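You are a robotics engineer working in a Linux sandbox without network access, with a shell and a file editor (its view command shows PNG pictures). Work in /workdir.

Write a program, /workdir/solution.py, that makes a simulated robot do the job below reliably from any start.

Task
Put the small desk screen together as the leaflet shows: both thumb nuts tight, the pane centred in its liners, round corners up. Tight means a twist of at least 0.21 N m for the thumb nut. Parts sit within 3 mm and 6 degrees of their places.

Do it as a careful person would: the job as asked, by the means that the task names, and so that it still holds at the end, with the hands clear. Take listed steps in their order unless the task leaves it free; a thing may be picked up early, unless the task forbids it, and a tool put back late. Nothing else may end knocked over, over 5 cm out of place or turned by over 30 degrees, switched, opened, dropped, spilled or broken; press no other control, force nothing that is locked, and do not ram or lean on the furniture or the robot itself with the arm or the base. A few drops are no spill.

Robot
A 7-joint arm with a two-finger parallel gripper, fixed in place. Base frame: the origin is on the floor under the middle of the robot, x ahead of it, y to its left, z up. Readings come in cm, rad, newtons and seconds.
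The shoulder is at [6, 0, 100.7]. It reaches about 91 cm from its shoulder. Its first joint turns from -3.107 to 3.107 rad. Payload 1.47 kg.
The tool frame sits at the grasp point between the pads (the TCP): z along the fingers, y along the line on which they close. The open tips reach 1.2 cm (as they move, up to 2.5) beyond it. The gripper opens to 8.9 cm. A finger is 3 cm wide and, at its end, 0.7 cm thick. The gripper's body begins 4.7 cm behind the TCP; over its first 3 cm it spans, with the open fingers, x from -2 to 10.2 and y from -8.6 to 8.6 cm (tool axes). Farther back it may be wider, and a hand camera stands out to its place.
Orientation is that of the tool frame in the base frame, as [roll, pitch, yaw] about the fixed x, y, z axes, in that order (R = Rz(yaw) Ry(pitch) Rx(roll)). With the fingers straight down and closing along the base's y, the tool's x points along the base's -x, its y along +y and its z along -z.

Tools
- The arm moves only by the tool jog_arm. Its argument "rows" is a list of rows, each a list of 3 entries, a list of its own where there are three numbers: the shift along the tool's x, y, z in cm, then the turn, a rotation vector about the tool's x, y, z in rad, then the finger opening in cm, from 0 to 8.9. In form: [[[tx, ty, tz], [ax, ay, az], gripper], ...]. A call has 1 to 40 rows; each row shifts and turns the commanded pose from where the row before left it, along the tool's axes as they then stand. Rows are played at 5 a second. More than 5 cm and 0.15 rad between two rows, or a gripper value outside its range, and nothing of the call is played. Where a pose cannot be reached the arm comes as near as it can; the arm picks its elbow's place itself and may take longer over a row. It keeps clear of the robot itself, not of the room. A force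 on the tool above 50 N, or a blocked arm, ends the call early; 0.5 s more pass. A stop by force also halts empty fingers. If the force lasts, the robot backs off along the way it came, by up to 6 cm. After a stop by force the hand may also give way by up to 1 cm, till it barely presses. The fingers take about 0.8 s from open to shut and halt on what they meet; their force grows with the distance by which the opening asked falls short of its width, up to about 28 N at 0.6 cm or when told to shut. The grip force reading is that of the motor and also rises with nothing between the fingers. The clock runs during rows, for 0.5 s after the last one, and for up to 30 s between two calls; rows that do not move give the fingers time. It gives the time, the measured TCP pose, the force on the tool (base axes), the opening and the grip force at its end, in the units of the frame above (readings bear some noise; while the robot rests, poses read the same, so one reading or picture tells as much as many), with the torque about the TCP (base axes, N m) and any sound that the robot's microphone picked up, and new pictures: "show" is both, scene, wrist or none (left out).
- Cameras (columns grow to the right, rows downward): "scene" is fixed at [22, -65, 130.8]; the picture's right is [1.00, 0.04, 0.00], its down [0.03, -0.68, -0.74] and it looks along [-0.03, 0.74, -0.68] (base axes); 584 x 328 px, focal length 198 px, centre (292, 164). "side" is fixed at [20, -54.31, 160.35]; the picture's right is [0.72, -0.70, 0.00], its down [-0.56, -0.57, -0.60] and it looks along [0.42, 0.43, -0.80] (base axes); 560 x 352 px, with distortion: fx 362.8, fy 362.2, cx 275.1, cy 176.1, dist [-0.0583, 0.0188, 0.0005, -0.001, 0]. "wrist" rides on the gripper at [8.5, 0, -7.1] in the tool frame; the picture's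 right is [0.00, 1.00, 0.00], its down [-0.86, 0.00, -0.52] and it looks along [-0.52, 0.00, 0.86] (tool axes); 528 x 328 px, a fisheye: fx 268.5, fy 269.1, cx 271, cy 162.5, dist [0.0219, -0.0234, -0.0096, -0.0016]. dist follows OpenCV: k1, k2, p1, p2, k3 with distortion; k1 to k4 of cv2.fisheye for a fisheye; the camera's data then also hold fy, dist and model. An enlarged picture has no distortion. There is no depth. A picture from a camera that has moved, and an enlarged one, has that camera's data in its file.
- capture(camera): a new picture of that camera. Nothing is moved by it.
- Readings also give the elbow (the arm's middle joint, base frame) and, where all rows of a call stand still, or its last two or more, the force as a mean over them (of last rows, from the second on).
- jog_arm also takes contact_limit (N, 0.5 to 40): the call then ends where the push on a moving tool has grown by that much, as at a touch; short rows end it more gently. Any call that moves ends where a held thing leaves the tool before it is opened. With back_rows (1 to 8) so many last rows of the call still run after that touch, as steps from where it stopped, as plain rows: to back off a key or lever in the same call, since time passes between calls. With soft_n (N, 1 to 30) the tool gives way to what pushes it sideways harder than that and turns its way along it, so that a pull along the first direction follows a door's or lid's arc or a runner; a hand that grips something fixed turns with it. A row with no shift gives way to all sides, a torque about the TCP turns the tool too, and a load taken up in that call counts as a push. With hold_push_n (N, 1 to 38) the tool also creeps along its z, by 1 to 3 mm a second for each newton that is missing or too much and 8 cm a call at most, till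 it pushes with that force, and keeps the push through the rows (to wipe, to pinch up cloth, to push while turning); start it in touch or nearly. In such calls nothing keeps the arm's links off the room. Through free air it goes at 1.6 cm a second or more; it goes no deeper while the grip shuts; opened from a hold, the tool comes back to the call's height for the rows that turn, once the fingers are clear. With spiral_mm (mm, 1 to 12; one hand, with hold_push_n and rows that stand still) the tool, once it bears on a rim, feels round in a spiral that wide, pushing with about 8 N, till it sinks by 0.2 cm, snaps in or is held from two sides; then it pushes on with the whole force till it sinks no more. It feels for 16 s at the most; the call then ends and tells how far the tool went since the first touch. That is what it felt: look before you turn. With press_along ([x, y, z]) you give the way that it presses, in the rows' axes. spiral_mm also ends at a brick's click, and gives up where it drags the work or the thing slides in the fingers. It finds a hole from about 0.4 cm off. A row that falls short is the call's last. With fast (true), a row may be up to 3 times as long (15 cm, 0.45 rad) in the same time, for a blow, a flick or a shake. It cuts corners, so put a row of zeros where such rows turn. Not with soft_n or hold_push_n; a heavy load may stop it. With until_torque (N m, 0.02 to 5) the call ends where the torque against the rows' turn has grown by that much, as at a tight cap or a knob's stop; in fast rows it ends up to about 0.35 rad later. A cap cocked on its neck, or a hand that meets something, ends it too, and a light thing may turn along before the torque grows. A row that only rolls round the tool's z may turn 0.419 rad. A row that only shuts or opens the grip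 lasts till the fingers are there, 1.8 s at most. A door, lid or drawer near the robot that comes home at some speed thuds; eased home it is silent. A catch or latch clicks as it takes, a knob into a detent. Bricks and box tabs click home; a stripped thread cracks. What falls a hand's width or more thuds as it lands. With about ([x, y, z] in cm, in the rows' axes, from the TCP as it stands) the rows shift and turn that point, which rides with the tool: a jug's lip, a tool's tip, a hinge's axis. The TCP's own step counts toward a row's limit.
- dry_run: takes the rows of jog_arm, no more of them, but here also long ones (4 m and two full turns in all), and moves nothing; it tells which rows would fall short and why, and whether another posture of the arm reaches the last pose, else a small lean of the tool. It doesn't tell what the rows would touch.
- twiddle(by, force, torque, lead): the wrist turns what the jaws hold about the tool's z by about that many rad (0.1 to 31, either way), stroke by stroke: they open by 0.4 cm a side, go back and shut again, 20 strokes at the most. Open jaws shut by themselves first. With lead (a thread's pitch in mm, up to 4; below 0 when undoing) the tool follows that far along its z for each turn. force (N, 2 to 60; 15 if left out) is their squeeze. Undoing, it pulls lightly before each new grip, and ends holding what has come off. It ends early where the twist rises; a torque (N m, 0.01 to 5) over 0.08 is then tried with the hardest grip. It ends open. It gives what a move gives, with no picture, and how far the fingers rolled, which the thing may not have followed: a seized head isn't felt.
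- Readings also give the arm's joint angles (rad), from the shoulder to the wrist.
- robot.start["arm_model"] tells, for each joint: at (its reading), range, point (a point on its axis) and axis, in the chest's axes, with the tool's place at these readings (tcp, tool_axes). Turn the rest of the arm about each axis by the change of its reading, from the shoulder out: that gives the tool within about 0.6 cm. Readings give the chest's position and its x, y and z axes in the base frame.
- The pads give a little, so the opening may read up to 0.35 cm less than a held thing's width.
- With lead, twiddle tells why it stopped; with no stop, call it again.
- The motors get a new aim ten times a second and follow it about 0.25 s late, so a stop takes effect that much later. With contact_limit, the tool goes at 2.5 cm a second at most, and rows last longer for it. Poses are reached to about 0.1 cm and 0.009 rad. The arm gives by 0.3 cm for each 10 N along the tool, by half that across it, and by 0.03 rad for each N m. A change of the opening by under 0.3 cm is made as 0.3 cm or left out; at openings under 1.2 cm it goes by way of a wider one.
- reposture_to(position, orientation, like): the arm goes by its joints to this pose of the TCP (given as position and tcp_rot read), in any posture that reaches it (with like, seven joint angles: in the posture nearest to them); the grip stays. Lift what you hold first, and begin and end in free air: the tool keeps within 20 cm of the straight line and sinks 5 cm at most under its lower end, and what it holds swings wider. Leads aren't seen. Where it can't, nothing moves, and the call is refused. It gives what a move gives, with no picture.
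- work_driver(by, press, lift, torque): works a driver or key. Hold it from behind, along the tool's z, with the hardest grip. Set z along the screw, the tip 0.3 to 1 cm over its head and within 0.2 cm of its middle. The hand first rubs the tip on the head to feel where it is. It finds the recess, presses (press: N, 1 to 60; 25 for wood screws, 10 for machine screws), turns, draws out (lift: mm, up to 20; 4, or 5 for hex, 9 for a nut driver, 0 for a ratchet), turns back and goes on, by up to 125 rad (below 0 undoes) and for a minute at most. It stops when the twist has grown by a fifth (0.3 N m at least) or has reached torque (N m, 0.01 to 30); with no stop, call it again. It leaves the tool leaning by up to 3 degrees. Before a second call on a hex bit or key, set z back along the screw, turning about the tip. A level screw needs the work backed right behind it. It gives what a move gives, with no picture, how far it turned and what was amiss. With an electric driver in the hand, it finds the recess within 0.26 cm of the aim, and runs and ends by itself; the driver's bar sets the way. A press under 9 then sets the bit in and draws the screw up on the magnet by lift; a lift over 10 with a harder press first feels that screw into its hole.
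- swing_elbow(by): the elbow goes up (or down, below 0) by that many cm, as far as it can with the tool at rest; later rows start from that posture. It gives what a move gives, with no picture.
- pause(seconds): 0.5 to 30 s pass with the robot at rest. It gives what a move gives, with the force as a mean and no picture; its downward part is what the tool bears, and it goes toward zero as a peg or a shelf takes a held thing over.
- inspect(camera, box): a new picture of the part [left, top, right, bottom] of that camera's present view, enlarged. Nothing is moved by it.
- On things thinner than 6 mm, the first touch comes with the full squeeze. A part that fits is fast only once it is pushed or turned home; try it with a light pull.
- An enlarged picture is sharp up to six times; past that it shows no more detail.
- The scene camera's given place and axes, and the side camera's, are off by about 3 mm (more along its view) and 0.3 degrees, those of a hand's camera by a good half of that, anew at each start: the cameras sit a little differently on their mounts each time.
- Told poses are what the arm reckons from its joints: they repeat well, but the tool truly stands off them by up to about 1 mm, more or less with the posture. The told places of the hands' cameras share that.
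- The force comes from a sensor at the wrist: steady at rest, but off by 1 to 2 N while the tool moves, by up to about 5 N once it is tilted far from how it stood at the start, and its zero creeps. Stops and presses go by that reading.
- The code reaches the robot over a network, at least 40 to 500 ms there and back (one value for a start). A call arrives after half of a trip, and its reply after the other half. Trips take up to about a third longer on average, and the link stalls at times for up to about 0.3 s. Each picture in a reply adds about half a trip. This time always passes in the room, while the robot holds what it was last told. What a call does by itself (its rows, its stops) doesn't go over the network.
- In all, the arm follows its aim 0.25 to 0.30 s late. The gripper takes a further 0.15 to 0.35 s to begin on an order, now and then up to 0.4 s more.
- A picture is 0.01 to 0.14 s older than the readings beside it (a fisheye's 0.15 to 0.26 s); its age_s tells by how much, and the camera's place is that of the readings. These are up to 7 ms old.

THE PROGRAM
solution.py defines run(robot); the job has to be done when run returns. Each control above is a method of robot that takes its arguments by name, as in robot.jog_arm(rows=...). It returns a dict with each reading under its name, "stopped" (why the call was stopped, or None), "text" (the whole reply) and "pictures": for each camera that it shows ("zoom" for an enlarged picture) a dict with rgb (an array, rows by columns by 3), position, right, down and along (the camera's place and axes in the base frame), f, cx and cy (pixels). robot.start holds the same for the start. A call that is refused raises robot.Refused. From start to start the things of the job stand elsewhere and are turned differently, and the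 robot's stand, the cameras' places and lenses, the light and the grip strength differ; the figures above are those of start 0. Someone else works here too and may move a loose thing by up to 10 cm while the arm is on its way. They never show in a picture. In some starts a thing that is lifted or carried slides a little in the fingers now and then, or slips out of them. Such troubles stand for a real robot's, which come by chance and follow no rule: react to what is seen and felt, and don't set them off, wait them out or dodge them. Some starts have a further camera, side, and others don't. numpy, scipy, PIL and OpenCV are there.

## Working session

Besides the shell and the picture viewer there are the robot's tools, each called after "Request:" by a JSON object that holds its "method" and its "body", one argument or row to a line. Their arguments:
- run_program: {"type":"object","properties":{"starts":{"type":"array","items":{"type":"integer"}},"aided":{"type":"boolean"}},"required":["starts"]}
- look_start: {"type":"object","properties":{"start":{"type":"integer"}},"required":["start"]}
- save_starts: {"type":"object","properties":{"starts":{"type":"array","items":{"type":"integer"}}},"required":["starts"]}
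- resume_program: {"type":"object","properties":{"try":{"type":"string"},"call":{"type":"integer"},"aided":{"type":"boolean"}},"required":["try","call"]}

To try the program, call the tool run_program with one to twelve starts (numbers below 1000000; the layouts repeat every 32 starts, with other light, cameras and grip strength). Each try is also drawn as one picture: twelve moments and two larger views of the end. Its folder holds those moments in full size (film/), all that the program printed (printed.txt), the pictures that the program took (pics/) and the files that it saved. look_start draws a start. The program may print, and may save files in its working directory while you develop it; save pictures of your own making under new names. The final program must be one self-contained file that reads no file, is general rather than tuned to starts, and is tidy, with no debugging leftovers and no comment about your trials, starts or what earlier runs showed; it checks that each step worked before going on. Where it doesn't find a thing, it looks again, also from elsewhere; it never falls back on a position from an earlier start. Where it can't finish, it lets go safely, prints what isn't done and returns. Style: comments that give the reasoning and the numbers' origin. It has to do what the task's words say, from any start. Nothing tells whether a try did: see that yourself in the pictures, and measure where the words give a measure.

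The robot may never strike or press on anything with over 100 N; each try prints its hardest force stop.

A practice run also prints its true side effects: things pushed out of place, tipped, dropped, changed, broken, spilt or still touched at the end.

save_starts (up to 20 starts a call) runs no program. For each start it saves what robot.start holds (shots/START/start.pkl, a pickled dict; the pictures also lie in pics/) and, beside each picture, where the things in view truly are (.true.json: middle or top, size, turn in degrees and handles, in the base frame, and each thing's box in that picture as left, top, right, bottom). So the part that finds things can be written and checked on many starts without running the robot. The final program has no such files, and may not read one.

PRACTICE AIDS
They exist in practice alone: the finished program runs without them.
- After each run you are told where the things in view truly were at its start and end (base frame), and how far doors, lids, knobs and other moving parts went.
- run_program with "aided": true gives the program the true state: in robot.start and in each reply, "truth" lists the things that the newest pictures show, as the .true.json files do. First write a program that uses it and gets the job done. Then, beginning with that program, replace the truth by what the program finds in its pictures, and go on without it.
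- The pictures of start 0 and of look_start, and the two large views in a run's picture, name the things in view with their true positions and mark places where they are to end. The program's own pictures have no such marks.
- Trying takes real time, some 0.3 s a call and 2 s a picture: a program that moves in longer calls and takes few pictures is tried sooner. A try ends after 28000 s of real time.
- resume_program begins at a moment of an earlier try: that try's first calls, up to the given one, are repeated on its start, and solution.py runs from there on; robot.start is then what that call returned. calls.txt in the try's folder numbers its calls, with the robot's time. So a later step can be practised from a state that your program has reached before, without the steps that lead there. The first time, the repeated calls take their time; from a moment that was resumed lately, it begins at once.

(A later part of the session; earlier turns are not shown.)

```bash
cd /workdir && cat src/a_geom.py src/b_vision.py
```

```text
"""Puts the desk screen together in the leaflet's order: clamps, thumb nuts, liners, pane.

Things are found with the hand's camera alone, by fitting the edges of their shapes to its pictures.
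That camera sits up to 4 mm off its told place, more than the fits allow, so it is first set right by
its view of the fingers. A held part and the place where it goes are both measured with the hand turned
the same way, and what is left of the error cancels. Each part is lowered by feel, let go and looked
at, and put right if need be. Lengths are in cm.
"""
import contextlib
import functools
import itertools

import cv2
import numpy as np
from scipy.spatial import ConvexHull
from scipy.spatial.transform import Rotation


class Trouble(Exception):
    """A step did not work; the message says what was seen or felt."""


class Lost(Trouble):
    """A thing was looked for all over the desk, in vain."""


# ------------------------------------------------------------------ poses (4 x 4, cm)

UP, DOWN, LEVEL = np.array([0, 0, 1.0]), np.array([0, 0, -1.0]), np.eye(3)[:2]
QUARTER, FULL = np.pi / 2, 2 * np.pi


def pose(shift=(0, 0, 0), turn=(0, 0, 0)):
    """The pose with this origin, turned by this rotation vector."""
    T = np.eye(4)
    T[:3, :3] = Rotation.from_rotvec(turn).as_matrix()
    T[:3, 3] = shift
    return T


def flat(x, y, z, yaw):
    return pose((x, y, z), (0, 0, yaw))


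def raised(T, height):
    return pose((0, 0, height)) @ T


def swung(T, point, turn):
    """T turned about a point by a rotation vector, both of the base frame."""
    return pose(point, turn) @ pose(-np.asarray(point)) @ T


def inv(T):
    return np.linalg.inv(T)


def carry(T, points):
    return np.asarray(points, float) @ T[:3, :3].T + T[:3, 3]


def rotvec(R):
    return Rotation.from_matrix(R[:3, :3]).as_rotvec()


def heading(R):
    """The part of a rotation that is about the vertical."""
    return np.arctan2(R[1, 0] - R[0, 1], R[0, 0] + R[1, 1])


def lean(T):
    """Angle between a pose's z axis and the vertical."""
    return np.arccos(np.clip(T[2, 2], -1, 1))


def wrap(angle):
    return (angle + np.pi) % (2 * np.pi) - np.pi


def norm(v, axis=None):
    return np.linalg.norm(v, axis=axis)


# ------------------------------------------------------------------ shapes

def box(x0, x1, y0, y1, z0, z1):
    return np.array([[x, y, z] for x in (x0, x1) for y in (y0, y1) for z in (z0, z1)], float)


def prism(half_width, profile):
    """A (y, z) profile drawn out along x."""
    return np.array([[x, y, z] for x in (-half_width, half_width) for y, z in profile], float)


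def circle(radius, z, centre=(0, 0), n=24):
    a = np.arange(n) * 2 * np.pi / n
    return np.c_[centre[0] + radius * np.cos(a), centre[1] + radius * np.sin(a), np.full(n, z)]


class Shape:
    """A rigid thing as a union of convex solids, with sample points along its edges.

    `rims` are (points, normal) pairs: the mouths of holes, which show as edges on a face.
    """

    def __init__(self, name, solids, rims=(), spacing=0.15):
        self.name = name
        self.solids = [np.asarray(s, float) for s in solids]
        self.corners = np.vstack(self.solids)
        self.middle = (self.corners.min(0) + self.corners.max(0)) / 2
        self.radius = norm(self.corners - self.middle, 1).max()
        self.planes, edges = [], []
        for solid in self.solids:
            hull = ConvexHull(solid)
            self.planes.append(np.unique(hull.equations.round(5), axis=0))
            for f, (corners, neighbours) in enumerate(zip(hull.simplices, hull.neighbors)):
                for k, g in enumerate(neighbours):
                    n1, n2 = hull.equations[f, :3], hull.equations[g, :3]
                    if g > f and n1 @ n2 < 0.9995:
                        edges.append((*solid[np.delete(corners, k)], n1, n2, n1 @ n2 < 0.8))
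        for points, normal in rims:
            edges += [(a, b, normal, normal, True) for a, b in zip(points, np.roll(points, 1, 0))]
        rows = []
        for a, b, n1, n2, sharp in edges:
            count = max(1, round(norm(b - a) / spacing))
            rows += [np.r_[a + (b - a) * (k + 0.5) / count, (b - a) / norm(b - a), n1, n2, sharp]
                     for k in range(count)]
        rows = np.array(rows)
        rows = rows[~self._seam(rows)]
        self.points, self.tangents = rows[:, 0:3], rows[:, 3:6]
        self.sides, self.sharp = (rows[:, 6:9], rows[:, 9:12]), rows[:, 12] > 0

    def _seam(self, rows):
        """Where two solids meet flush the union has no edge: half a ring round it is inside."""
        n1, n2 = rows[:, 6:9], rows[:, 9:12]
        across = np.cross(rows[:, 3:6], n1)
        angles = (np.arange(24) + 0.5) * np.pi / 12
        inside = np.mean([self.distance(rows[:, :3] + 0.02 * (np.cos(a) * n1 + np.sin(a) * across)) < 0
                          for a in angles], 0)
        bent = (n1 * n2).sum(1) < 0.8
        return (inside > 0.95) | (bent & (abs(inside - 0.5) < 0.03))

    def distance(self, points):
        """How far points lie outside the shape at least; below 0 inside it."""
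        return np.min([(points @ p[:, :3].T + p[:, 3]).max(1) for p in self.planes], 0)

    def frame(self, T, margin):
        """The corners of a box round the shape at pose T, `margin` wider on each side."""
        low, high = self.corners.min(0) - (margin, margin, 0), self.corners.max(0) + margin
        return carry(T, box(*np.c_[low, high].ravel()))

    def lying(self, turn):
        """The pose in which the shape, turned so, lies on the plane z = 0, its middle over the origin."""
        T = pose(turn=turn)
        return pose(-np.r_[carry(T, self.middle)[:2], carry(T, self.corners)[:, 2].min()]) @ T

    def hides(self, points, eye, margin):
        """Which sight lines from `points` to `eye` pass through the shape, grown by `margin`."""
        hidden = np.zeros(len(points), bool)
        for p in self.planes:
            rate = (eye - points) @ p[:, :3].T
            cut = -(points @ p[:, :3].T + p[:, 3] - margin) / np.where(abs(rate) < 1e-9, 1e-9, rate)
            enter = np.where(rate <= -1e-9, cut, 0).max(1).clip(0)
            leave = np.where(rate > -1e-9, cut, 1).min(1).clip(max=1)
            hidden |= enter < leave
        return hidden

    def outline(self, eye):
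        """Indices of the edge samples that show from `eye` (given in the shape's frame)."""
        front1, front2 = (((eye - self.points) * n).sum(1) > 0 for n in self.sides)
        chosen = np.flatnonzero((front1 != front2) | (front1 & self.sharp))
        return chosen[~self.hides(self.points[chosen], eye, -0.02)]


class Lines:
    """Straight edges that always show, given by their ends; they are fitted like a shape's."""

    def __init__(self, ends):
        ends = np.array(ends, float)
        self.points = np.vstack([np.linspace(a, b, 12) for a, b in ends])
        self.tangents = np.repeat([(b - a) / norm(b - a) for a, b in ends], 12, 0)
        self.middle = self.points.mean(0)

    def outline(self, _):
        return np.arange(len(self.points))


# The sizes below were measured on the parts, by fitting these shapes to enlarged pictures
# from all round; the outer sizes agree with the listed ones. z = 0 is the underside.

# Clamp: origin in the hole, y from the hole to the slot, x along the slot.
FLANGE, SLOT_Y, SLOT_FLOOR, CLAMP_TOP = 0.8, 5.8, 2.8, 6.4
CLAMP = Shape(
    "clamp",
    [box(-1.69, 1.69, -1.39, 8.0, 0, 0.78), box(-1.64, 1.64, 5.07, 6.53, 0.78, 2.77)]
    + [[[sx * w, SLOT_Y + sy * y, z] for sx in (-1, 1)
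        for w, y, z in ((1.64, 0.73, 0.78), (1.64, 2.18, 0.78), (1.385, 0.73, 6.38), (1.385, 1.275, 6.38))]
       for sy in (-1, 1)]
    + [box(sx * 1.17, sx * 1.39, SLOT_Y + sy * 0.47, SLOT_Y + sy * 0.73, 2.77, 5.79)
       for sx in (-1, 1) for sy in (-1, 1)],
    rims=[(circle(0.485, 0.78, n=40), UP), (circle(0.485, 0, n=40), DOWN)])

# Thumb nut: a knurled disc on a collar.
NUT_TOP = 1.6
NUT = Shape(
    "thumb nut",
    [np.vstack([circle(1.41, 0.5, n=40), circle(1.41, 1.5, n=40), circle(1.31, NUT_TOP, n=40)]),
     np.vstack([circle(0.9, 0), circle(0.9, 0.5)])],
    rims=[(circle(0.43, NUT_TOP, n=40), UP), (circle(1.31, NUT_TOP, n=40), UP),
          (circle(0.43, 0, n=40), DOWN)], spacing=0.25)

# Liner: a U along x with a thick, flared lip on each wall.
LINER_TOP, LINER_FLOOR = 4.52, 0.36
LINER = Shape(
    "liner",
    [prism(1.1, [(s * y, z) for s in (-1, 1) for y, z in ((0.51, 0), (0.675, 0.165), (0.675, LINER_FLOOR))])]
    + [box(-1.1, 1.1, s * 0.333, s * 0.675, LINER_FLOOR, 3.69) for s in (-1, 1)]
    + [prism(1.1, [(s * 0.333, 3.69), (s * 0.95, 3.69), (s * 0.95, LINER_TOP), (s * 0.55, LINER_TOP),
                   (s * 0.333, 4.15)]) for s in (-1, 1)], spacing=0.12)

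# The fingers squash it by 4 % of its length.
PINCHED_LINER = Shape("liner", [solid * (0.96, 1, 1) for solid in LINER.solids], spacing=0.12)

# Foot plate: x along it, the studs at -y, two guide ribs behind each stud.
PLATE_TOP, STUD_X, STUD_Y = 0.6, 10.0, -3.39
SEATS = [flat(s * STUD_X, STUD_Y, PLATE_TOP, 0) for s in (-1, 1)]
STUD_TOP = 2.2
PIN = np.vstack([circle(0.4, 0), circle(0.4, 2.03), circle(0.3, STUD_TOP)])
PLATE = Shape(
    "foot plate",
    [box(-16.96, 16.96, -5.87, 5.87, 0, PLATE_TOP)] + [carry(seat, PIN) for seat in SEATS]
    + [carry(seat, box(s * 1.84, s * 2.17, 3.64, 7.86, 0, 0.27)) for seat in SEATS for s in (-1, 1)],
    spacing=0.3)

# The part of a stud that stands out of a clamp, in the clamp's frame.
STUD = Shape("stud", [np.maximum(PIN, (-1, -1, FLANGE))], spacing=0.08)

# Pane: x along it, origin in the middle of its lower edge, the round corners on top.
PANE_HALF, PANE_TOP, PANE_ROUND = 15.0, 17.0, 3.0
PANE_SIDE = [(PANE_HALF, 0)] + [(PANE_HALF - PANE_ROUND * (1 - np.cos(a)), PANE_TOP - PANE_ROUND * (1 - np.sin(a)))
                                for a in np.linspace(0, np.pi / 2, 9)]
PANE = Shape("pane", [[[s * x, y, z] for s in (-1, 1) for y in (-0.3, 0.3) for x, z in PANE_SIDE]], spacing=0.4)

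# Tray: only its outline is fitted. The rim, which is in the fingers' way, stands on the tray's floor.
TRAY_FLOOR = 0.4
TRAY = Shape("tray", [box(-12, 12, -11, 11, 0, 1.1)], spacing=0.5)
RIM = Shape("rim", [side for s in (-1, 1) for side in (box(s * 11.6, s * 12, -11, 11, 0, 0.7),
                                                       box(-12, 12, s * 10.6, s * 11, 0, 0.7))], spacing=0.3)

# The ways in which the small parts can lie, upright first: on the broad faces of their hulls. With
# each goes the turn about the vertical after which it looks the same again.
RESTS = {shape: [(shape.lying(turn), period) for turn, period in ways] for shape, ways in {
    CLAMP: [((0, 0, 0), FULL), ((0, 1.62, 0), FULL), ((0, -1.62, 0), FULL), ((-1.73, 0, 0), FULL),
            ((2.38, 0, 0), FULL)],
    NUT: [((0, 0, 0), 0), ((QUARTER, 0, 0), FULL), ((np.pi, 0, 0), 0)],
    LINER: [((0, 0, 0), np.pi), ((1.49, 0, 0), FULL), ((0, QUARTER, 0), FULL), ((np.pi, 0, 0), np.pi)],
}.items()}


def joined(name, parts):
    """(shape, pose) pairs as one shape."""
    return Shape(name, [carry(T, solid) for shape, T in parts for solid in shape.solids], spacing=0.25)


def fingertip(width):
    """How far the tips reach beyond the TCP: they swing on 5.5 cm links, from 1.2 to 2.5 cm."""
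    return np.sqrt(5.5 ** 2 - (width / 2 - 0.9) ** 2) - 3.0


@functools.lru_cache
def fingers(width):
    """The two fingers with their knuckles, in the tool frame."""
    tip, inner = fingertip(width), width / 2
    sections = [(0.75, 1.55, tip), (1.4, 1.6, tip - 3.5), (2.1, 1.9, tip - 4.6), (4.5, 1.9, tip - 7.5)]
    return Shape("fingers", [[[sx * half, side * (inner + y), z] for thick, half, z in pair
                              for sx in (-1, 1) for y in (0, thick)]
                             for pair in zip(sections, sections[1:]) for side in (-1, 1)], spacing=1.0)


def finger_outline(width):
    """What the hand's camera sees of the wide open fingers against the desk: on each, the pad's
    end and far side, and the end and the two-stepped back of the plate that carries it."""
    return Lines([[(x, side * (width / 2 + y), z) for x, y, z in line] for side in (-1, 1) for line in (
        ((-1.2, 0, 1.04), (1.2, 0, 1.04)), ((-1.39, 0, -2.2), (-1.39, 0, 0.8)),
        ((1.5, 0.25, 1.06), (1.5, 0.6, 1.06)), ((1.5, 0.76, -0.1), (1.5, 0.76, 1)),
        ((1.5, 0.85, -2.2), (1.5, 0.85, -0.7)))])


# The gripper's body with the camera on its +x side, and the forearm's end behind it.
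BODY = Shape("hand", [box(-2, 2, -8.6, 8.6, -7.7, -4.7), box(-4.5, 4.5, -6, 6, -25, -7.7),
                      box(0, 10.5, -4.5, 4.5, -12, -4.7)], spacing=1.0)


def lowest(shape, T):
    return carry(T, shape.corners)[:, 2].min()


def grasp(tips, side, width, tilt=0.0):
    """The tool's pose in a part's frame: fingers down with their tips at `tips`, the camera toward
    the bearing `side`. A `tilt` above 0 leans the hand over to the camera's side."""
    return (pose(tips, UP * side) @ pose(turn=(np.pi, 0, 0)) @ pose(turn=(0, -tilt, 0))
            @ pose((0, 0, -fingertip(width))))


# ------------------------------------------------------------------ pictures

class Picture:
    """A picture with its camera, which stands off its told pose by `error`.

    `blockers` are (shape, pose) pairs that may hide things in it.
    """

    def __init__(self, data, blockers=(), error=pose()):
        self.data, self.blockers = data, list(blockers)
        axes = np.array([data["right"], data["down"], data["along"]], float).T
        self.pose = pose(data["position"], rotvec(axes)) @ error
        self.eye = self.pose[:3, 3]
        self.rgb = np.asarray(data["rgb"])
        self.size = np.array(self.rgb.shape[1::-1])
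        self.focal = np.array([data["f"], data.get("fy", data["f"])])
        self.centre = np.array([data["cx"], data["cy"]])
        # A gamma of 0.6 lifts the edges of the black liners to the level of the others.
        self.tone = 255 * (self.rgb.astype(np.float32) / 255) ** np.float32(0.6)
        self.smooth = cv2.GaussianBlur(self.tone, (0, 0), 1.0)
        steps = norm(self.smooth[1:-1:3, 2::3][:, :-1] - self.smooth[1:-1:3, :-2:3][:, :-1], 2) / 2
        self.grain = max(0.4, float(np.median(steps)))
        self.mask = np.ones(self.rgb.shape[:2], np.uint8)
        self.fields = {}

    def cover(self, shape, T):
        """Blanks out a thing in the foreground, whose strong edges belong to no part."""
        self.blockers.append((shape, T))
        for solid in shape.solids:
            hull = cv2.convexHull(self.project(carry(T, solid)).clip(-1e4, 1e4).astype(np.int32))
            cv2.fillConvexPoly(self.mask, hull, 0)
            cv2.polylines(self.mask, [hull], True, 0, 5)

    def ignore(self, shape, T):
        """Blanks out the edges of a thing that is known, so that they draw no search to them."""
        for pixel in self.edges(shape, T)[1]:
            cv2.circle(self.mask, tuple(pixel.astype(int).tolist()), 4, 0, -1)

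    def project(self, points, camera=None):
        camera = self.pose if camera is None else camera
        local = (np.asarray(points, float) - camera[:3, 3]) @ camera[:3, :3]
        xy, z = local[..., :2], local[..., 2:]
        model, k = self.data.get("model"), self.data.get("dist")
        if model == "fisheye":
            r = norm(xy, -1)[..., None].clip(1e-9)
            a = np.arctan2(r, z)
            xy = xy / r * a * (1 + k[0] * a ** 2 + k[1] * a ** 4 + k[2] * a ** 6 + k[3] * a ** 8)
        else:
            xy = xy / z.clip(1e-3)
            if k is not None:
                r2 = (xy ** 2).sum(-1)[..., None].clip(max=2)
                xy = xy * (1 + k[0] * r2 + k[1] * r2 ** 2 + k[4] * r2 ** 3)
        return xy * self.focal + self.centre

    def inside(self, pixels, border=3):
        return ((pixels > border) & (pixels < self.size - 1 - border)).all(-1)

    def scale(self, point):
        """Pixels per cm at a point."""
        return self.focal[0] / norm(point - self.eye)

    def sight_axes(self, T):
        """Two level axes and the sight line to a pose: along that, its picture only grows or shrinks."""
        return [*LEVEL, (T[:3, 3] - self.eye) / norm(T[:3, 3] - self.eye)]

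    def clear(self, points):
        """Which points lie in the picture and are not hidden by a blocker, grown by 0.2 cm."""
        free = self.inside(self.project(points))
        for shape, T in self.blockers:
            back = inv(T)
            free &= ~shape.hides(carry(back, points), carry(back, self.eye), 0.2)
        return free

    def edges(self, shape, T, cull=True):
        """The shape's edge samples that should show: points (own frame), pixels and normals,
        and what part of its whole outline they are. Without `cull` only the shape itself hides any."""
        whole = shape.outline(carry(inv(T), self.eye))
        chosen = whole[self.clear(carry(T, shape.points[whole]))] if cull else whole
        points = shape.points[chosen]
        pixels = self.project(carry(T, points))
        along = self.project(carry(T, points + 0.02 * shape.tangents[chosen])) - pixels
        length = norm(along, 1)
        # An edge that is seen nearly end-on has no direction in the picture.
        keep = length > 0.3 * 0.02 * self.scale(carry(T, shape.middle))
        normals = along[keep, ::-1] * (-1, 1) / length[keep, None]
        return points[keep], pixels[keep], normals, len(chosen) / max(1, len(whole))

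    def field(self, blur):
        """Edge strength (0 to 1) times the edge's doubled angle, as two channels.

        Doubling makes it blind to which side is brighter, which on metal changes with the light.
        """
        blur = max(0.7, round(blur * 2) / 2)
        if blur not in self.fields:
            inner = min(blur, 1.5)
            tone = cv2.GaussianBlur(self.tone, (0, 0), inner)
            gx, gy = cv2.Sobel(tone, -1, 1, 0) / 8, cv2.Sobel(tone, -1, 0, 1) / 8
            xx, yy, xy = (gx * gx).sum(2), (gy * gy).sum(2), (gx * gy).sum(2)
            total = xx + yy + (2 + 2 * self.grain) ** 2
            field = np.dstack([(xx - yy) / total, 2 * xy / total])
            self.fields[blur] = cv2.GaussianBlur(field * self.mask[..., None], (0, 0), blur)
        return self.fields[blur]

    def find_edges(self, pixels, normals, span):
        """Along each normal, the offset (px) of the best edge within `span`, and its contrast."""
        offsets = np.arange(-np.ceil(span) - 1, np.ceil(span) + 1.1, 0.5)
        line = pixels[:, None] + offsets[None, :, None] * normals[:, None]
        aside = (normals[:, ::-1] * (-1.5, 1.5))[:, None]
        profile = sum(lookup(self.smooth, line + k * aside) for k in (-1, 0, 1)) / 3
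        slope = norm(profile[:, 2:] - profile[:, :-2], 2)
        offsets = offsets[2:-2]
        peak = (slope[:, 1:-1] >= slope[:, :-2]) & (slope[:, 1:-1] > slope[:, 2:])
        merit = np.sqrt(slope[:, 1:-1]) * peak * np.exp(-(offsets / span) ** 2)
        best, row = merit.argmax(1), np.arange(len(pixels))
        before, at, after = (slope[row, best + k] for k in range(3))
        shift = 0.25 * (before - after) / np.minimum(before - 2 * at + after, -1e-6)
        return offsets[best] + shift.clip(-0.25, 0.25), at * peak[row, best]


def lookup(image, pixels, border=cv2.BORDER_REPLICATE):
    pixels = pixels.astype(np.float32)
    return cv2.remap(image, pixels[..., 0], pixels[..., 1], cv2.INTER_LINEAR, borderMode=border)


def nudged(T, pivot, step):
    """T shifted by step[:3] and turned by step[3:] about `pivot`, all in T's own frame."""
    return T @ pose(pivot + step[:3], step[3:]) @ pose(-pivot)


def scan(shape, starts, pictures, shifts, step, wide=False):
    """Edge agreement of each pose in `starts` under each of `shifts` (base frame).

    In a `wide` scan the shifts are so long that what is hidden at the start says nothing of the rest.
    """
    scores = np.zeros((len(starts), len(shifts)))
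    for row, T in zip(scores, starts):
        count = 0
        for picture in pictures:
            points, _, normals, part = picture.edges(shape, T, not wide)
            if len(points) < 10:
                continue
            some = np.linspace(0, len(points) - 1, min(80 if wide else 150, len(points))).astype(int)
            nx, ny = normals[some].T
            field = picture.field(0.45 * step * picture.scale(carry(T, shape.middle)))
            found = lookup(field, picture.project(carry(T, points[some])[None] + shifts[:, None]),
                           cv2.BORDER_CONSTANT)
            row += min(1, 1.5 * part) * (found[..., 0] @ (nx * nx - ny * ny) + found[..., 1] @ (2 * nx * ny))
            count += len(some)
        row /= count + 10
    return scores


def grid(axes, spans, step):
    """Shifts on a grid along the given axes, each out to its span."""
    ranges = [np.arange(-np.floor(s / step), np.floor(s / step) + 0.5) * step for s in spans]
    return np.stack(np.meshgrid(*ranges), -1).reshape(-1, len(spans)) @ np.asarray(axes, float)


class Fit:
    """A fitted pose; `share` of the `count` edge samples in view lie on edges of the pictures."""

    def __init__(self, T, share, count):
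        self.pose, self.share, self.count = T, share, count


def refine(shape, T, pictures, slack, span=0.2, prior=None, pivot=None):
    """Moves the pose until the shape's edges lie on those of the pictures.

    `slack` holds the six spreads (cm, rad; in the shape's frame, about `pivot`) by which the pose
    may differ from `prior`. The search narrows from `span` cm to two pixels.
    """
    pivot = shape.middle if pivot is None else np.asarray(pivot, float)
    prior = T if prior is None else prior
    stiffness = 1 / np.asarray(slack, float)
    hits = count = 0
    for narrowing in (1, 0.7, 0.5, 0.35, 0.25, 0.15, 0):
        slopes, gaps, weights, hits, count = [], [], [], 0, 0
        for picture in pictures:
            points, pixels, normals, _ = picture.edges(shape, T)
            if len(points) < 5:
                continue
            reach = max(2.0, narrowing * span * picture.scale(carry(T, pivot)))
            gap, contrast = picture.find_edges(pixels, normals, reach)
            trust = contrast ** 2 / (contrast ** 2 + (2 + 2 * picture.grain) ** 2)
            moved = [picture.project(carry(nudged(T, pivot, 1e-4 * e), points)) for e in np.eye(6)]
            slopes.append(np.stack([((m - pixels) * normals).sum(1) / 1e-4 for m in moved], 1) / reach)
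            gaps.append(gap / reach)
            weights.append(trust)
            hits += ((abs(gap) < 1.5) & (contrast > 1 + 2.5 * picture.grain)).sum()
            count += len(points)
        if count < 10:
            return Fit(T, 0.0, count)
        J, gap, trust = np.vstack(slopes), np.concatenate(gaps), np.concatenate(weights)
        off = inv(prior @ pose(pivot)) @ T @ pose(pivot)
        off = np.r_[off[:3, 3], rotvec(off)]
        step = np.zeros(6)
        for _ in range(4):
            # Neighbouring samples err alike, so all of them count as about 30 readings.
            w = trust / (1 + ((gap - J @ step) / 0.35) ** 2) * min(1, 30 / count) / 0.25 ** 2
            step = np.linalg.solve(J.T @ (J * w[:, None]) + np.diag(stiffness ** 2),
                                   J.T @ (w * gap) - stiffness ** 2 * off)
        T = nudged(T, pivot, step)
    return Fit(T, hits / count, count)


def locate(shape, starts, pictures, shifts, step, slack, tries=3, pivot=None):
    """The best fit that grows out of the best few cells of a scan."""
    scores = scan(shape, starts, pictures, shifts, step)
    fits = []
    for _ in range(tries):
        i, j = np.unravel_index(scores.argmax(), scores.shape)
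        if scores[i, j] < -1:
            break
        fits.append(refine(shape, pose(shifts[j]) @ starts[i], pictures, slack, 1.5 * step, pivot=pivot))
        scores[max(0, i - 1):i + 2, norm(shifts - shifts[j], 1) < 2.1 * step] = -2
    return max(fits, key=lambda fit: fit.share)


def in_view(shape, fit, pictures):
    """The fit, marked down if under two thirds of it show: a sliver matches any straight line."""
    fit.share *= min(1, 1.5 * max(picture.edges(shape, fit.pose)[3] for picture in pictures))
    return fit


def tilt_to_fit(shape, fit, pictures, step):
    """The fit of a part that may lean on something: it is tilted every way for as long as that gains."""
    axes = [axis / norm(axis) for axis in grid(np.eye(3), (1, 1, 1), 1) if axis.any()]
    for _ in range(5):
        middle = carry(fit.pose, shape.middle)
        starts = [fit.pose] + [swung(fit.pose, middle, angle * axis) for angle in (0.15, 0.32, 0.5) for axis in axes]
        new = in_view(shape, locate(shape, starts, pictures, grid(np.eye(3), [4.1 * step] * 3, step), step,
                                    (1, 1, 1, 0.3, 0.3, 0.3), 6), pictures)
        if new.share < fit.share + 0.01:
            break
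        fit = new
    # With so much freedom a chance fit scores about 0.1 more.
    return Fit(fit.pose, fit.share - 0.1, fit.count)


def turned(shape, T, angles):
    """T turned about the vertical through the shape's middle by each of the angles."""
    return [swung(T, carry(T, shape.middle), UP * a) for a in angles]


def search(shape, rests, pictures, centre, spans, step, turns, slack, tries=10):
    """Fits of a shape anywhere on a level rectangle, the best first, one for each place.

    `rests` are its ways to lie at the origin, and each may be turned by up to `turns` rad.
    Which edges show depends on the place, so the rectangle is scanned tile by tile.
    """
    angles = np.linspace(0, turns, int(turns * shape.radius / (1.3 * step)) + 1, endpoint=False)
    poses = [pose(turn=UP * a) @ rest for rest in rests for a in angles]
    half = int(min(10, 7 / step))
    shifts = grid(LEVEL, ((half + 0.1) * step,) * 2, step)
    counts = np.ceil(np.asarray(spans) / ((half + 0.5) * step))
    cells = []
    for tile in np.ndindex(*counts.astype(int)):
        origin = centre + (tile - (counts - 1) / 2) * (2 * half + 1) * step @ LEVEL
        scores = scan(shape, [pose(origin) @ T for T in poses], pictures, shifts, step, wide=True)
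        cells += [(scores[i, j], origin + shifts[j], poses[i]) for j, i in enumerate(scores.argmax(0))]
    cells.sort(key=lambda cell: -cell[0])
    places, fits = [], []
    for _, place, T in cells:
        if len(places) < tries and all(norm(place - other) > 2.1 * step for other in places):
            places.append(place)
            # The scan is too coarse to tell a thing's front from its back: try both.
            near = [a + b for a in (0, np.pi) if a < turns or not a
                    for b in np.array([-0.6, 0, 0.6] if turns else [0]) * step / shape.radius]
            fit = locate(shape, turned(shape, pose(place) @ T, near), pictures,
                         grid(LEVEL, (step, step), step / 2), step / 2, slack, 2)
            fits.append(in_view(shape, fit, pictures))
    kept = []
    for fit in sorted(fits, key=lambda fit: -fit.share):
        if all(norm(carry(fit.pose, shape.middle) - carry(other.pose, shape.middle)) > 0.6 * shape.radius
               for other in kept):
            kept.append(fit)
    return kept
```

```bash
cd /workdir && cat src/c_arm.py src/d_scene.py
```

```text
# ------------------------------------------------------------------ the arm

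OPEN = 8.9


class Arm:
    """Moves the tool to poses of the base frame and takes pictures with the hand's camera."""

    def __init__(self, robot):
        self.robot = robot
        self.opening = OPEN
        self.note(robot.start)
        self.aim = self.tool.copy()
        self.lens = Picture(robot.start["pictures"]["wrist"])
        self.mount, self.camera_error = inv(self.tool) @ self.lens.pose, pose()
        model = robot.start["arm_model"]
        joints, tcp = np.array(model["point"]), np.array(model["tcp"])
        self.shoulder = np.array(robot.start["chest position"]) + joints[1]
        self.span = norm(joints[3] - joints[1]) + norm(joints[5] - joints[3])
        wrist = np.array(model["tool_axes"]) @ (joints[5] - tcp)
        self.wrist_aside, self.wrist_back = norm(wrist[:2]), -wrist[2]

    def note(self, reply):
        self.reply = reply
        self.tool = np.eye(4)
        self.tool[:3, :3] = Rotation.from_euler("xyz", reply["tcp_rot"]).as_matrix()
        self.tool[:3, 3] = reply["position"]
        self.width = reply["width"]
        self.force = np.array(reply["wrist_force"], float)
        return reply

    def spare(self, T):
        """Reach left over at a pose (cm). The wrist circles the tool's axis, and takes the
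        place on that circle that is nearest to the shoulder."""
        s = carry(inv(T), self.shoulder)
        return self.span - np.hypot(norm(s[:2]) - self.wrist_aside, s[2] + self.wrist_back)

    def wind(self, T):
        """The last joint's angle from its end of travel, 0 to 2 pi. It is the side of the tool on
        which the elbow lies, and that stands about 25 cm above the shoulder."""
        elbow = carry(inv(T), self.shoulder + 25 * UP)
        return np.arctan2(elbow[1], elbow[0]) % FULL

    def bearing(self, T):
        return np.arctan2(T[1, 3] - self.shoulder[1], T[0, 3] - self.shoulder[0])

    def reaches(self, T, lift, spare=0.7):
        """Whether a pose, and the place `lift` above it, are in reach with room for corrections."""
        return min(self.spare(T), self.spare(raised(T, lift))) > spare

    def leaning(self, T, point, lift):
        """T leaned toward the robot about `point`, as little as its reach needs and 0.1 rad at most."""
        axis = pose(turn=UP * self.bearing(T))[:3, 1]
        poses = [swung(T, point, -axis * tilt) for tilt in np.arange(0, 0.101, 0.005)]
        return next((T for T in poses if self.reaches(T, lift, 0.45)), poses[-1])

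    def within_reach(self, T, spare):
        """T drawn in toward the robot, on its level, until that much reach is left over."""
        inward = pose(-0.1 * np.array([np.cos(self.bearing(T)), np.sin(self.bearing(T)), 0]))
        for _ in range(400):
            if self.spare(T) >= spare:
                break
            T = inward @ T
        return T

    def path(self, start, goal, step, wind=None):
        """Poses on the way to `goal`, straight as far as the reach allows, with a soft start and stop.

        The hand turns the way round that keeps the last joint in its range, or that arrives at
        `wind`. A small turn may overrun the range; the arm makes up for that with its elbow.
        """
        now = np.pi - self.reply["joint angles"][6]
        now += wrap(self.wind(start) - now)
        if wind is None:
            turn = wrap(self.wind(goal) - now)
            wind = now + turn if abs(turn) < 0.3 and abs(now + turn - np.pi) < np.pi + 0.3 else self.wind(goal)
        rough = wind - now + wrap(self.bearing(goal) - self.bearing(start))
        yaw = rough + wrap(heading(goal @ inv(start)) - rough)
        tilt = rotvec(inv(start) @ pose(turn=(0, 0, -yaw)) @ goal)
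        shift = goal[:3, 3] - start[:3, 3]
        # 0.11 rad a row, sped up by 0.3 in mid-way, stays under the limit of 0.15 rad.
        count = int(np.ceil(max(norm(shift) / step, (abs(yaw) + norm(tilt)) / 0.11, 1)))
        spare = min(1.0, self.spare(start), self.spare(goal)) - 0.05
        poses = []
        for t in np.arange(1, count + 1) / count:
            t -= 0.3 * np.sin(2 * np.pi * t) / (2 * np.pi)
            T = pose(turn=(0, 0, yaw * t)) @ start @ pose(turn=tilt * t)
            T[:3, 3] = start[:3, 3] + shift * t
            poses.append(self.within_reach(T, spare))
        return poses

    def play(self, poses, **options):
        """Plays a list of poses. True if all were played, False if a touch ended it."""
        for first in range(0, len(poses), 40):
            rows = []
            for T in poses[first:first + 40]:
                row = inv(self.aim) @ T
                rows.append([row[:3, 3].tolist(), rotvec(row).tolist(), self.opening])
                self.aim = T
            reply = self.note(self.robot.jog_arm(rows=rows, **options))
            if "out of reach" in reply["text"]:
                self.aim = self.tool.copy()
                raise Trouble("the arm fell short of a pose")
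            if reply["stopped"]:
                self.aim = self.tool.copy()
                if "left the tool" in reply["stopped"]:
                    raise Trouble("the part slipped out of the fingers")
                return False
        return True

    def move(self, goal, via=(), wind=None, guard=None):
        """A move through free air; with `guard` it is slow, and a push of that many N ends it."""
        options = {"contact_limit": guard} if guard else {}
        for T in [*via, goal]:
            if self.spare(T) < 0.15:
                raise Trouble("a pose is out of reach")
            poses = self.path(self.aim, T, 0.5 if guard else 3.0, wind)
            if not self.play(poses + poses[-1:] * (T is goal), **options):
                raise Trouble("a move was stopped: %s" % self.reply["stopped"])
        # Rows are relative, so keep the reckoned aim tied to the readings. These scatter round
        # the aim by up to 0.1 cm; only a part of so small a difference is taken over.
        off = inv(self.aim) @ self.tool
        part = 1.0 if norm(off[:3, 3]) > 0.25 or norm(rotvec(off)) > 0.02 else 0.25
        self.aim = self.aim @ pose(part * off[:3, 3], part * rotvec(off))

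    def settle(self, goal, point):
        """Comes closer to `goal` than a plain move: `point` (tool frame) to within 0.3 mm sideways.

        The arm ignores steps under 0.1 cm, so each correction is made as a hop from above.
        """
        wanted = carry(goal, point)
        self.move(raised(goal, 0.25), guard=8)
        self.play([pose(wanted - carry(raised(self.tool, -0.25), point)) @ raised(self.aim, -0.25)] * 2)
        for _ in range(3):
            miss, turn = wanted - carry(self.tool, point), rotvec(goal @ inv(self.tool))
            log('   settle', miss, np.degrees(turn))  # DEV
            if norm(miss[:2]) < 0.03 and abs(turn[2]) < 0.004:
                break
            aim = swung(pose(0.7 * miss) @ self.aim, wanted, 0.7 * turn)
            self.play([raised(aim, 0.25), aim, aim])

    def feel(self, depth, limit):
        """Goes down by `depth`, or until it is pushed back by `limit` N; short rows stop gently."""
        count = int(np.ceil(depth / 0.15))
        self.play([raised(self.aim, -depth * k / count) for k in range(1, count + 1)], contact_limit=limit)

    def grip(self, opening):
        self.opening = float(opening)
        self.play([self.aim] * 2)
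        return self.width

    def rise(self, height, guard=None):
        """Goes straight up by `height`, or as far as the reach allows."""
        while height > 0.2 and self.spare(raised(self.aim, height)) < 0.3:
            height -= 0.2
        if height > 0.2:
            self.move(raised(self.aim, height), guard=guard)

    def unwind(self):
        """Moves close to the robot can wind the first and third joints up against each other, and a
        steep lean can flip the wrist. The arm then goes by its joints to a plain posture, high up."""
        angles = self.reply["joint angles"]
        if abs(angles[2]) < 1.3 and abs(angles[4]) < 1.8 and angles[5] > -0.3:
            return
        with contextlib.suppress(Trouble):
            self.rise(8)
            self.move(self.within_reach(raised(self.aim, self.shoulder[2] + 10 - self.aim[2, 3]), 20))
        bearing = self.bearing(self.tool)
        T = grasp(self.tool[:3, 3], bearing, OPEN)
        with contextlib.suppress(self.robot.Refused):
            self.note(self.robot.reposture_to(
                position=T[:3, 3].tolist(), like=[bearing, 0, 0, 1.8, 0, 1.5, 0],
                orientation=Rotation.from_matrix(T[:3, :3]).as_euler("xyz").tolist()))
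            self.aim = self.tool.copy()

    def calibrate(self):
        """Finds the camera's true place on the hand from the open fingers. True if they were seen well."""
        picture = Picture(self.robot.capture(camera="wrist")["pictures"]["wrist"])
        fit = locate(finger_outline(self.width), [self.tool], [picture], grid(np.eye(3), (0.9, 0.9, 0.9), 0.1),
                     0.1, (0.3, 0.3, 0.3, 0.003, 0.003, 0.003))
        log('CAL', ps(inv(self.tool) @ fit.pose), fit.share, 'mount', (inv(self.tool) @ picture.pose)[:3, 3], self.mount[:3, 3])  # DEV
        if fit.share > 0.75:
            self.mount = inv(fit.pose) @ picture.pose
            self.camera_error = inv(picture.pose) @ self.tool @ self.mount
        return fit.share > 0.75

    def picture(self, points=None, blockers=()):
        """The hand camera's whole view, or the part of it round `points`, enlarged."""
        if points is None:
            data = self.robot.capture(camera="wrist")["pictures"]["wrist"]
        else:
            pixels = self.lens.project(points, self.tool @ self.mount)
            low, high = pixels.min(0), pixels.max(0)
            # 88 px is a sixth of the width, past which enlarging shows no more.
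            half = np.clip((high - low).max() / 2, 44, self.lens.size.min() // 2)
            middle = np.clip((low + high) / 2, half, self.lens.size - half)
            frame = [int(v) for v in (*(middle - half), *(middle + half))]
            data = self.robot.inspect(camera="wrist", box=frame)["pictures"]["zoom"]
        picture = Picture(data, blockers, self.camera_error)
        picture.tool = picture.pose @ inv(self.mount)
        picture.width, picture.error = self.width, self.camera_error  # DEV
        if norm((picture.tool - self.tool)[:3, 3]) > 0.04: log('   tool vs picture', (picture.tool - self.tool)[:3, 3])  # DEV
        picture.cover(fingers(round(self.width, 1)), picture.tool)
        return picture


# ------------------------------------------------------------------ finding things

DESK = 75.0
# How far a fit may stray from its start (cm, rad): a thing on a level top, and one that may lie askew.
RESTING = (2, 2, 0.25, 0.004, 0.004, 0.3)
FALLEN = (1, 1, 0.5, 0.08, 0.08, 0.3)
# Shares of an outline that lie on edges: a right fit has 0.8 to 1, a chance one seldom over 0.65.
LIKELY, SURE, VERY_SURE = 0.55, 0.68, 0.78
# How far a part may slide down between the pads and still be held: about half of the depth of its grasp.
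SLIDE = {CLAMP: 3.0, NUT: 0.6, LINER: 1.0, PANE: 2.5}


class Thing:
    def __init__(self, shape, T):
        self.shape, self.pose = shape, T
        self.middle = carry(T, shape.middle)


def search_step(shape):
    """The scan's step for a small part: about as wide as the gaps between its edges."""
    return 0.6 if shape is CLAMP else 0.3


class Scene:
    """What is known of the desk, and the ways to look at it and to move over it."""

    def __init__(self, arm):
        self.arm = arm
        self.plate = self.tray = self.pane = None
        self.backdrop = np.inf
        self.loose = []
        self.mounted = []  # (shape, pose on the plate)
        self.placed = None  # a part that was put in and has yet to pass its check
        self.load = None  # its pose is that of the tool in the held part's frame
        self.last_place = None  # of the part that was last missed or let go

    def assembly(self):
        return joined(PLATE.name, [(PLATE, np.eye(4))] + self.mounted)

    def unmounted(self):
        held = self.load is not None and self.load.shape is PANE
        return [thing for thing in (*self.loose, self.placed, None if held else self.pane) if thing]

    def known(self):
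        things = self.unmounted()
        if self.plate is not None:
            things += [Thing(shape, self.plate @ T) for shape, T in [(PLATE, np.eye(4))] + self.mounted]
            things.append(Thing(RIM, self.tray))
        return things

    def free_spots(self, margin):
        """Level places on the tray, and on the desk toward the plate, that far from all that is known."""
        between = (self.tray[:3, 3] + self.plate[:3, 3]) / 2 - (5, 0, 0)
        spots = np.vstack([carry(self.tray, grid(LEVEL, (6, 6), 3)), between + grid(LEVEL, (8, 12), 4)])
        spots[:, 2] = self.tray[2, 3]
        for thing in self.known():
            spots = spots[thing.shape.distance(carry(inv(thing.pose), spots)) > margin]
        return spots - TRAY_FLOOR * UP * (TRAY.distance(carry(inv(self.tray), spots)) > 1)[:, None]

    # ---- moving about

    def hand(self, tool, opening):
        """The shapes that move with the tool, each with its pose; a load also where it may slide to."""
        shapes = [(fingers(round(opening, 1)), tool), (BODY, tool)]
        if self.load:
            shape, T = self.load.shape, tool @ inv(self.load.pose)
            shapes += [(shape, T), (shape, raised(T, -SLIDE[shape]))]
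        return shapes

    def room(self, tool, opening, but=None):
        """Distance from the hand at this pose, with its load, to the nearest known thing."""
        points = [carry(thing.pose, thing.shape.points[::3]) for thing in self.known()
                  if thing is not but and norm(thing.middle - tool[:3, 3]) < thing.shape.radius + 25]
        if not points:
            return np.inf
        return min(shape.distance(carry(inv(T), np.vstack(points))).min() for shape, T in self.hand(tool, opening))

    def in_front(self, tool):
        """Whether the hand stays clear of the leaflet and the other things behind the work."""
        return carry(tool, BODY.corners)[:, 0].max() < self.backdrop

    def travel(self, goal, wind=None):
        """Goes to `goal` up, across and down.

        A load is carried as low as the things on the way allow, where a fall harms least: 2 cm clears
        the tray's rim and the plate, 4 cm the studs, 9.5 cm the clamps with their liners, 22.5 cm the pane.
        """
        arm = self.arm
        if not self.load:
            arm.unwind()
        for height in (2, 4, 6, 9.5, 22.5) if self.load else (9.5, 22.5):
            ends = []
            for T in (arm.aim, goal):
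                low = min(lowest(*part) for part in self.hand(T, arm.width))
                ends.append(arm.within_reach(raised(T, max(0, DESK + height - low)), 0.4))
            if min(self.room(T, arm.width) for T in arm.path(*ends, 2.0, wind)) > 0.8:
                break
        if self.load: log('   carry at', height)  # DEV
        if norm(ends[0][:3, 3] - arm.aim[:3, 3]) > 0.3:
            arm.move(ends[0])
        arm.move(ends[1], wind=wind)
        if norm(ends[1][:3, 3] - goal[:3, 3]) > 0.1:
            arm.move(goal, guard=8)

    def view(self, target, distance, side=None, slant=0.0, aside=0.0):
        """Aims the camera at `target` from the bearing `side`, `slant` off the vertical, then steps `aside`.

        It looks from nearer to the robot where that is out of reach, and from higher where there is no room.
        """
        arm = self.arm
        if not self.load:
            # The fingers show in the picture: they are kept out of the target's way.
            arm.opening = 1.5 if aside else OPEN
        outward = arm.bearing(pose(target))
        way = pose(turn=UP * (outward if side is None else side))
        eye = target + carry(way, (distance * np.sin(slant), 0, distance * np.cos(slant)))
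        for _ in range(60):
            along = (target - eye) / norm(target - eye)
            right = np.cross(along, way[:3, 0])
            right /= norm(right)
            camera = pose(eye)
            camera[:3, :3] = np.c_[right, np.cross(along, right), along]
            tool = camera @ pose((aside, 0, 0)) @ inv(arm.mount)
            if arm.spare(tool) < 1.0:
                eye = eye - (np.cos(outward), np.sin(outward), 0.3)
            elif self.room(tool, OPEN) < 2.0:
                eye = eye + 2 * UP
            else:
                break
        self.travel(tool)

    def picture(self, points=None, blockers=()):
        """A picture, with what the hand holds among the things that hide others."""
        return self.arm.picture(points, [*blockers, *self.hand(self.arm.tool, OPEN)[2:3]])

    # ---- the big things

    def sweep(self, first):
        """Wide pictures of the places `first`, then of the desk within reach, each with its middle.

        Some look across from the side, since the upright pane is only a line from above.
        """
        views = [(place, None) for place in first]
        for bearing, across in ((0, 0), (-0.65, 1), (0.5, 0), (-0.4, 0), (0.6, -1), (-0.9, 1), (0, 1), (0.9, 0)):
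            place = self.arm.shoulder + (70 if across else 57) * np.array([np.cos(bearing), np.sin(bearing), 0])
            views.append((place, bearing + across * 2.2 if across else None))
        for place, side in views:
            target = np.r_[place[:2], DESK]
            if side is None:
                self.view(target, 42)
            else:
                self.view(target + 6 * UP, 42, side, 0.65)
            yield target, self.picture()

    def find_big(self, shapes, first=()):
        """Poses of big things; each is found in a wide picture and confirmed from another place."""
        found = {}
        for target, wide in self.sweep(first):
            for shape in shapes:
                if shape in found:
                    continue
                turns = np.pi if shape in (TRAY, PANE) else FULL
                # The pane's rack holds it 1.2 cm over the desk, and the plate has 0.2 cm feet.
                rest = pose(UP * {PANE: 1.2, TRAY: 0}.get(shape, 0.2))
                fit = search(shape, [rest], [wide], target, (28, 34), 1.5, turns, RESTING, 6)[0]
                show(shape.name, wide, (shape, fit))  # DEV
                if fit.share > SURE:
                    fit = self.confirm(shape, fit.pose)
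                    if fit.share > VERY_SURE:
                        found[shape] = fit.pose
            if len(found) == len(shapes):
                return [found[shape] for shape in shapes]
        raise Lost("not found: " + ", ".join(shape.name for shape in shapes if shape not in found))

    def facing(self, T):
        """The bearing of that side of an upright pane which is turned to the robot's front."""
        front = np.r_[self.arm.shoulder[:2] + (30, 0), 0] - T[:3, 3]
        return heading(T) + QUARTER * np.sign(T[:2, 1] @ front[:2])

    def confirm(self, shape, T):
        """The fit of a big thing near the pose T, in a closer picture."""
        if shape is PANE:
            self.view(carry(T, shape.middle), 34, self.facing(T), 0.7)
        else:
            self.view(carry(T, shape.middle), 33)
        picture = self.picture(shape.frame(T, 1.5),
                               [(thing.shape, thing.pose) for thing in self.unmounted() if thing.shape is not shape])
        starts = turned(shape, T, [-0.04, 0, 0.04] + [np.pi] * (shape not in (TRAY, PANE)))
        fit = locate(shape, starts, [picture], grid(picture.sight_axes(T), (1.7, 1.7, 0.9), 0.4), 0.4, RESTING)
        show(shape.name, picture, (shape, fit))  # DEV
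        return fit

    def find_again(self, shape, T):
        """The pose of a big thing that stood at T and may have been moved since."""
        fit = self.confirm(shape, T)
        return fit.pose if fit.share > VERY_SURE else self.find_big([shape], [T[:3, 3]] * (shape is not PANE))[0]

    def survey(self):
        """Sets the camera right, and finds the plate, the pane, and the tray with the small parts."""
        if not any(self.arm.calibrate() for _ in self.sweep(())):
            raise Trouble("the camera does not show the fingers")
        self.plate, tray, pane = self.find_big([PLATE, TRAY, PANE])
        self.pane = Thing(PANE, pane)
        # The leaflet's stand begins 13 to 15 cm behind the plate's middle.
        self.backdrop = self.plate[0, 3] + 14
        self.last_place = tray[:3, 3]
        self.survey_tray(tray)

    def survey_tray(self, tray=None):
        """Finds the parts that stand on the tray, and first the tray itself unless its pose is given."""
        if tray is None:
            self.loose = [thing for thing in self.loose
                          if TRAY.distance(carry(inv(self.tray), [thing.pose[:3, 3]]))[0] > 1]
            tray = self.find_again(TRAY, raised(self.tray, -TRAY_FLOOR))
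        # The plate's small details tell the desk's height better than the rim does.
        self.tray = flat(*tray[:2, 3], self.plate[2, 3] - 0.2 + TRAY_FLOOR, heading(tray))
        self.view(self.tray[:3, 3], 30)
        picture = self.picture(TRAY.frame(self.tray, 1))
        for shape, ((upright, period), *_) in RESTS.items():
            if self.missing(shape):
                fits = self.sifted(shape, search(shape, [upright], [picture], self.tray[:3, 3], (14, 14),
                                                 search_step(shape), period, RESTING))[:self.missing(shape)]
                show(shape.name, picture, *[(shape, f) for f in fits])  # DEV
                self.loose += [Thing(shape, fit.pose) for fit in fits if fit.share > SURE]

    def missing(self, shape):
        """How many of the two parts of this shape are not accounted for."""
        return 2 - sum(thing.shape is shape for thing in (*self.known(), self.load) if thing)

    # ---- small parts that were moved or have fallen

    def loose_ones(self, shape):
        """The loose parts of a shape. One that is missing is looked for first: it may lie in the way."""
        if self.missing(shape):
            self.hunt(shape)
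        things = [thing for thing in self.loose if thing.shape is shape]
        if not things:
            raise Lost("no %s was found" % shape.name)
        return things

    def hunt(self, shape):
        examined = []
        for place in self.sightings(shape):
            if all(norm((place - other)[:2]) > 2 for other in examined):
                examined.append(place)
                fit = self.examine(shape, place)
                if fit and fit.share > SURE:
                    # So small a lean is the fit's own error.
                    T = flat(*fit.pose[:3, 3], heading(fit.pose)) if lean(fit.pose) < 0.06 else fit.pose
                    self.loose.insert(0, Thing(shape, T))
                    return

    def sightings(self, shape):
        """Places where a part may lie: its last one, then whatever looks like it in views of 28 cm
        squares round there, of the tray and the plate, and farther and farther off."""
        near = self.last_place
        yield near
        rings = [near + circle(radius, 0, n=n) for radius, n in ((18, 5), (36, 9))]
        for x, y, _ in (near, self.tray[:3, 3], self.plate[:3, 3], *rings[0], *rings[1]):
            centre = np.array([x, y, self.tray[2, 3]])
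            # The desk's front edge lies some 20 cm before the plate, so 35 cm before the backdrop.
            if not self.backdrop - 40 < x < self.backdrop:
                continue
            self.view(centre, 30)
            picture = self.picture(centre + box(-14, 14, -14, 14, 0, 1))
            for thing in self.known():
                picture.ignore(thing.shape, thing.pose)
            for rests in (RESTS[shape][:1], RESTS[shape][1:]):
                fits = self.unknown(shape, [picture], centre, 14, rests)
                show('hunt', picture, *[(shape, f) for f in fits[:2]])  # DEV
                yield from (carry(fit.pose, shape.middle) for fit in fits[:2] if fit.share > LIKELY)

    def unknown(self, shape, pictures, centre, span, rests):
        """Fits round `centre` that are not those of known things, the best first."""
        return self.sifted(shape, [fit for rest, period in rests for fit in search(
            shape, [rest], pictures, centre, (span, span), search_step(shape), period, FALLEN, 2 + span // 2)])

    def sifted(self, shape, fits):
        """The fits, the best first, but for those that lie on a known part, in one or under the desk."""
        def clashes(T, thing):
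            if thing.shape is shape and norm((carry(T, shape.middle) - thing.middle)[:2]) < 1.3:
                return True
            return np.mean(thing.shape.distance(carry(inv(thing.pose) @ T, shape.points)) < -0.3) > 0.15

        return sorted((fit for fit in fits if lowest(shape, fit.pose) > self.tray[2, 3] - 1.2
                       and not any(clashes(fit.pose, thing) for thing in self.known())), key=lambda fit: -fit.share)

    def examine(self, shape, place):
        """The best fit within 4 cm of a place, in close pictures from the left and the right.

        The two views tell the height, too: the part may lie on the desk, the tray, the plate or a
        clamp's flange, or stand on a stud or in a slot.
        """
        centre = np.r_[place[:2], self.tray[2, 3]]
        near = [(thing.shape, thing.pose) for thing in self.known()
                if thing.shape in SLIDE and norm(thing.middle - centre) < 12]
        pictures = []
        for aside in (7, -7):
            # The hand is turned alike for both, so that the camera's error is the same in them.
            self.view(centre + UP, 23, aside=aside)
            reach = 4 + shape.radius
            pictures.append(self.picture(centre + box(-reach, reach, -reach, reach, 0, 4), near))
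        rests = [(raised(rest, height), period) for rest, period in RESTS[shape] for height in (-0.1, 0.7)]
        if norm((centre - self.plate[:3, 3])[:2]) < PLATE.radius:
            upright, period = RESTS[shape][0]
            rests += [(raised(upright, height), period) for height in (1.4, 2.1, 3.2, 5.0, 6.2)]
        fits = self.unknown(shape, pictures, centre, 4, rests)
        if fits and fits[0].share < VERY_SURE:
            tilted = [tilt_to_fit(shape, fit, pictures, search_step(shape) / 2) for fit in fits[:5]]
            fits = self.sifted(shape, fits + tilted)
        for picture in pictures: show('examine', picture, *[(shape, f) for f in fits[:1]])  # DEV
        return fits[0] if fits else None
```

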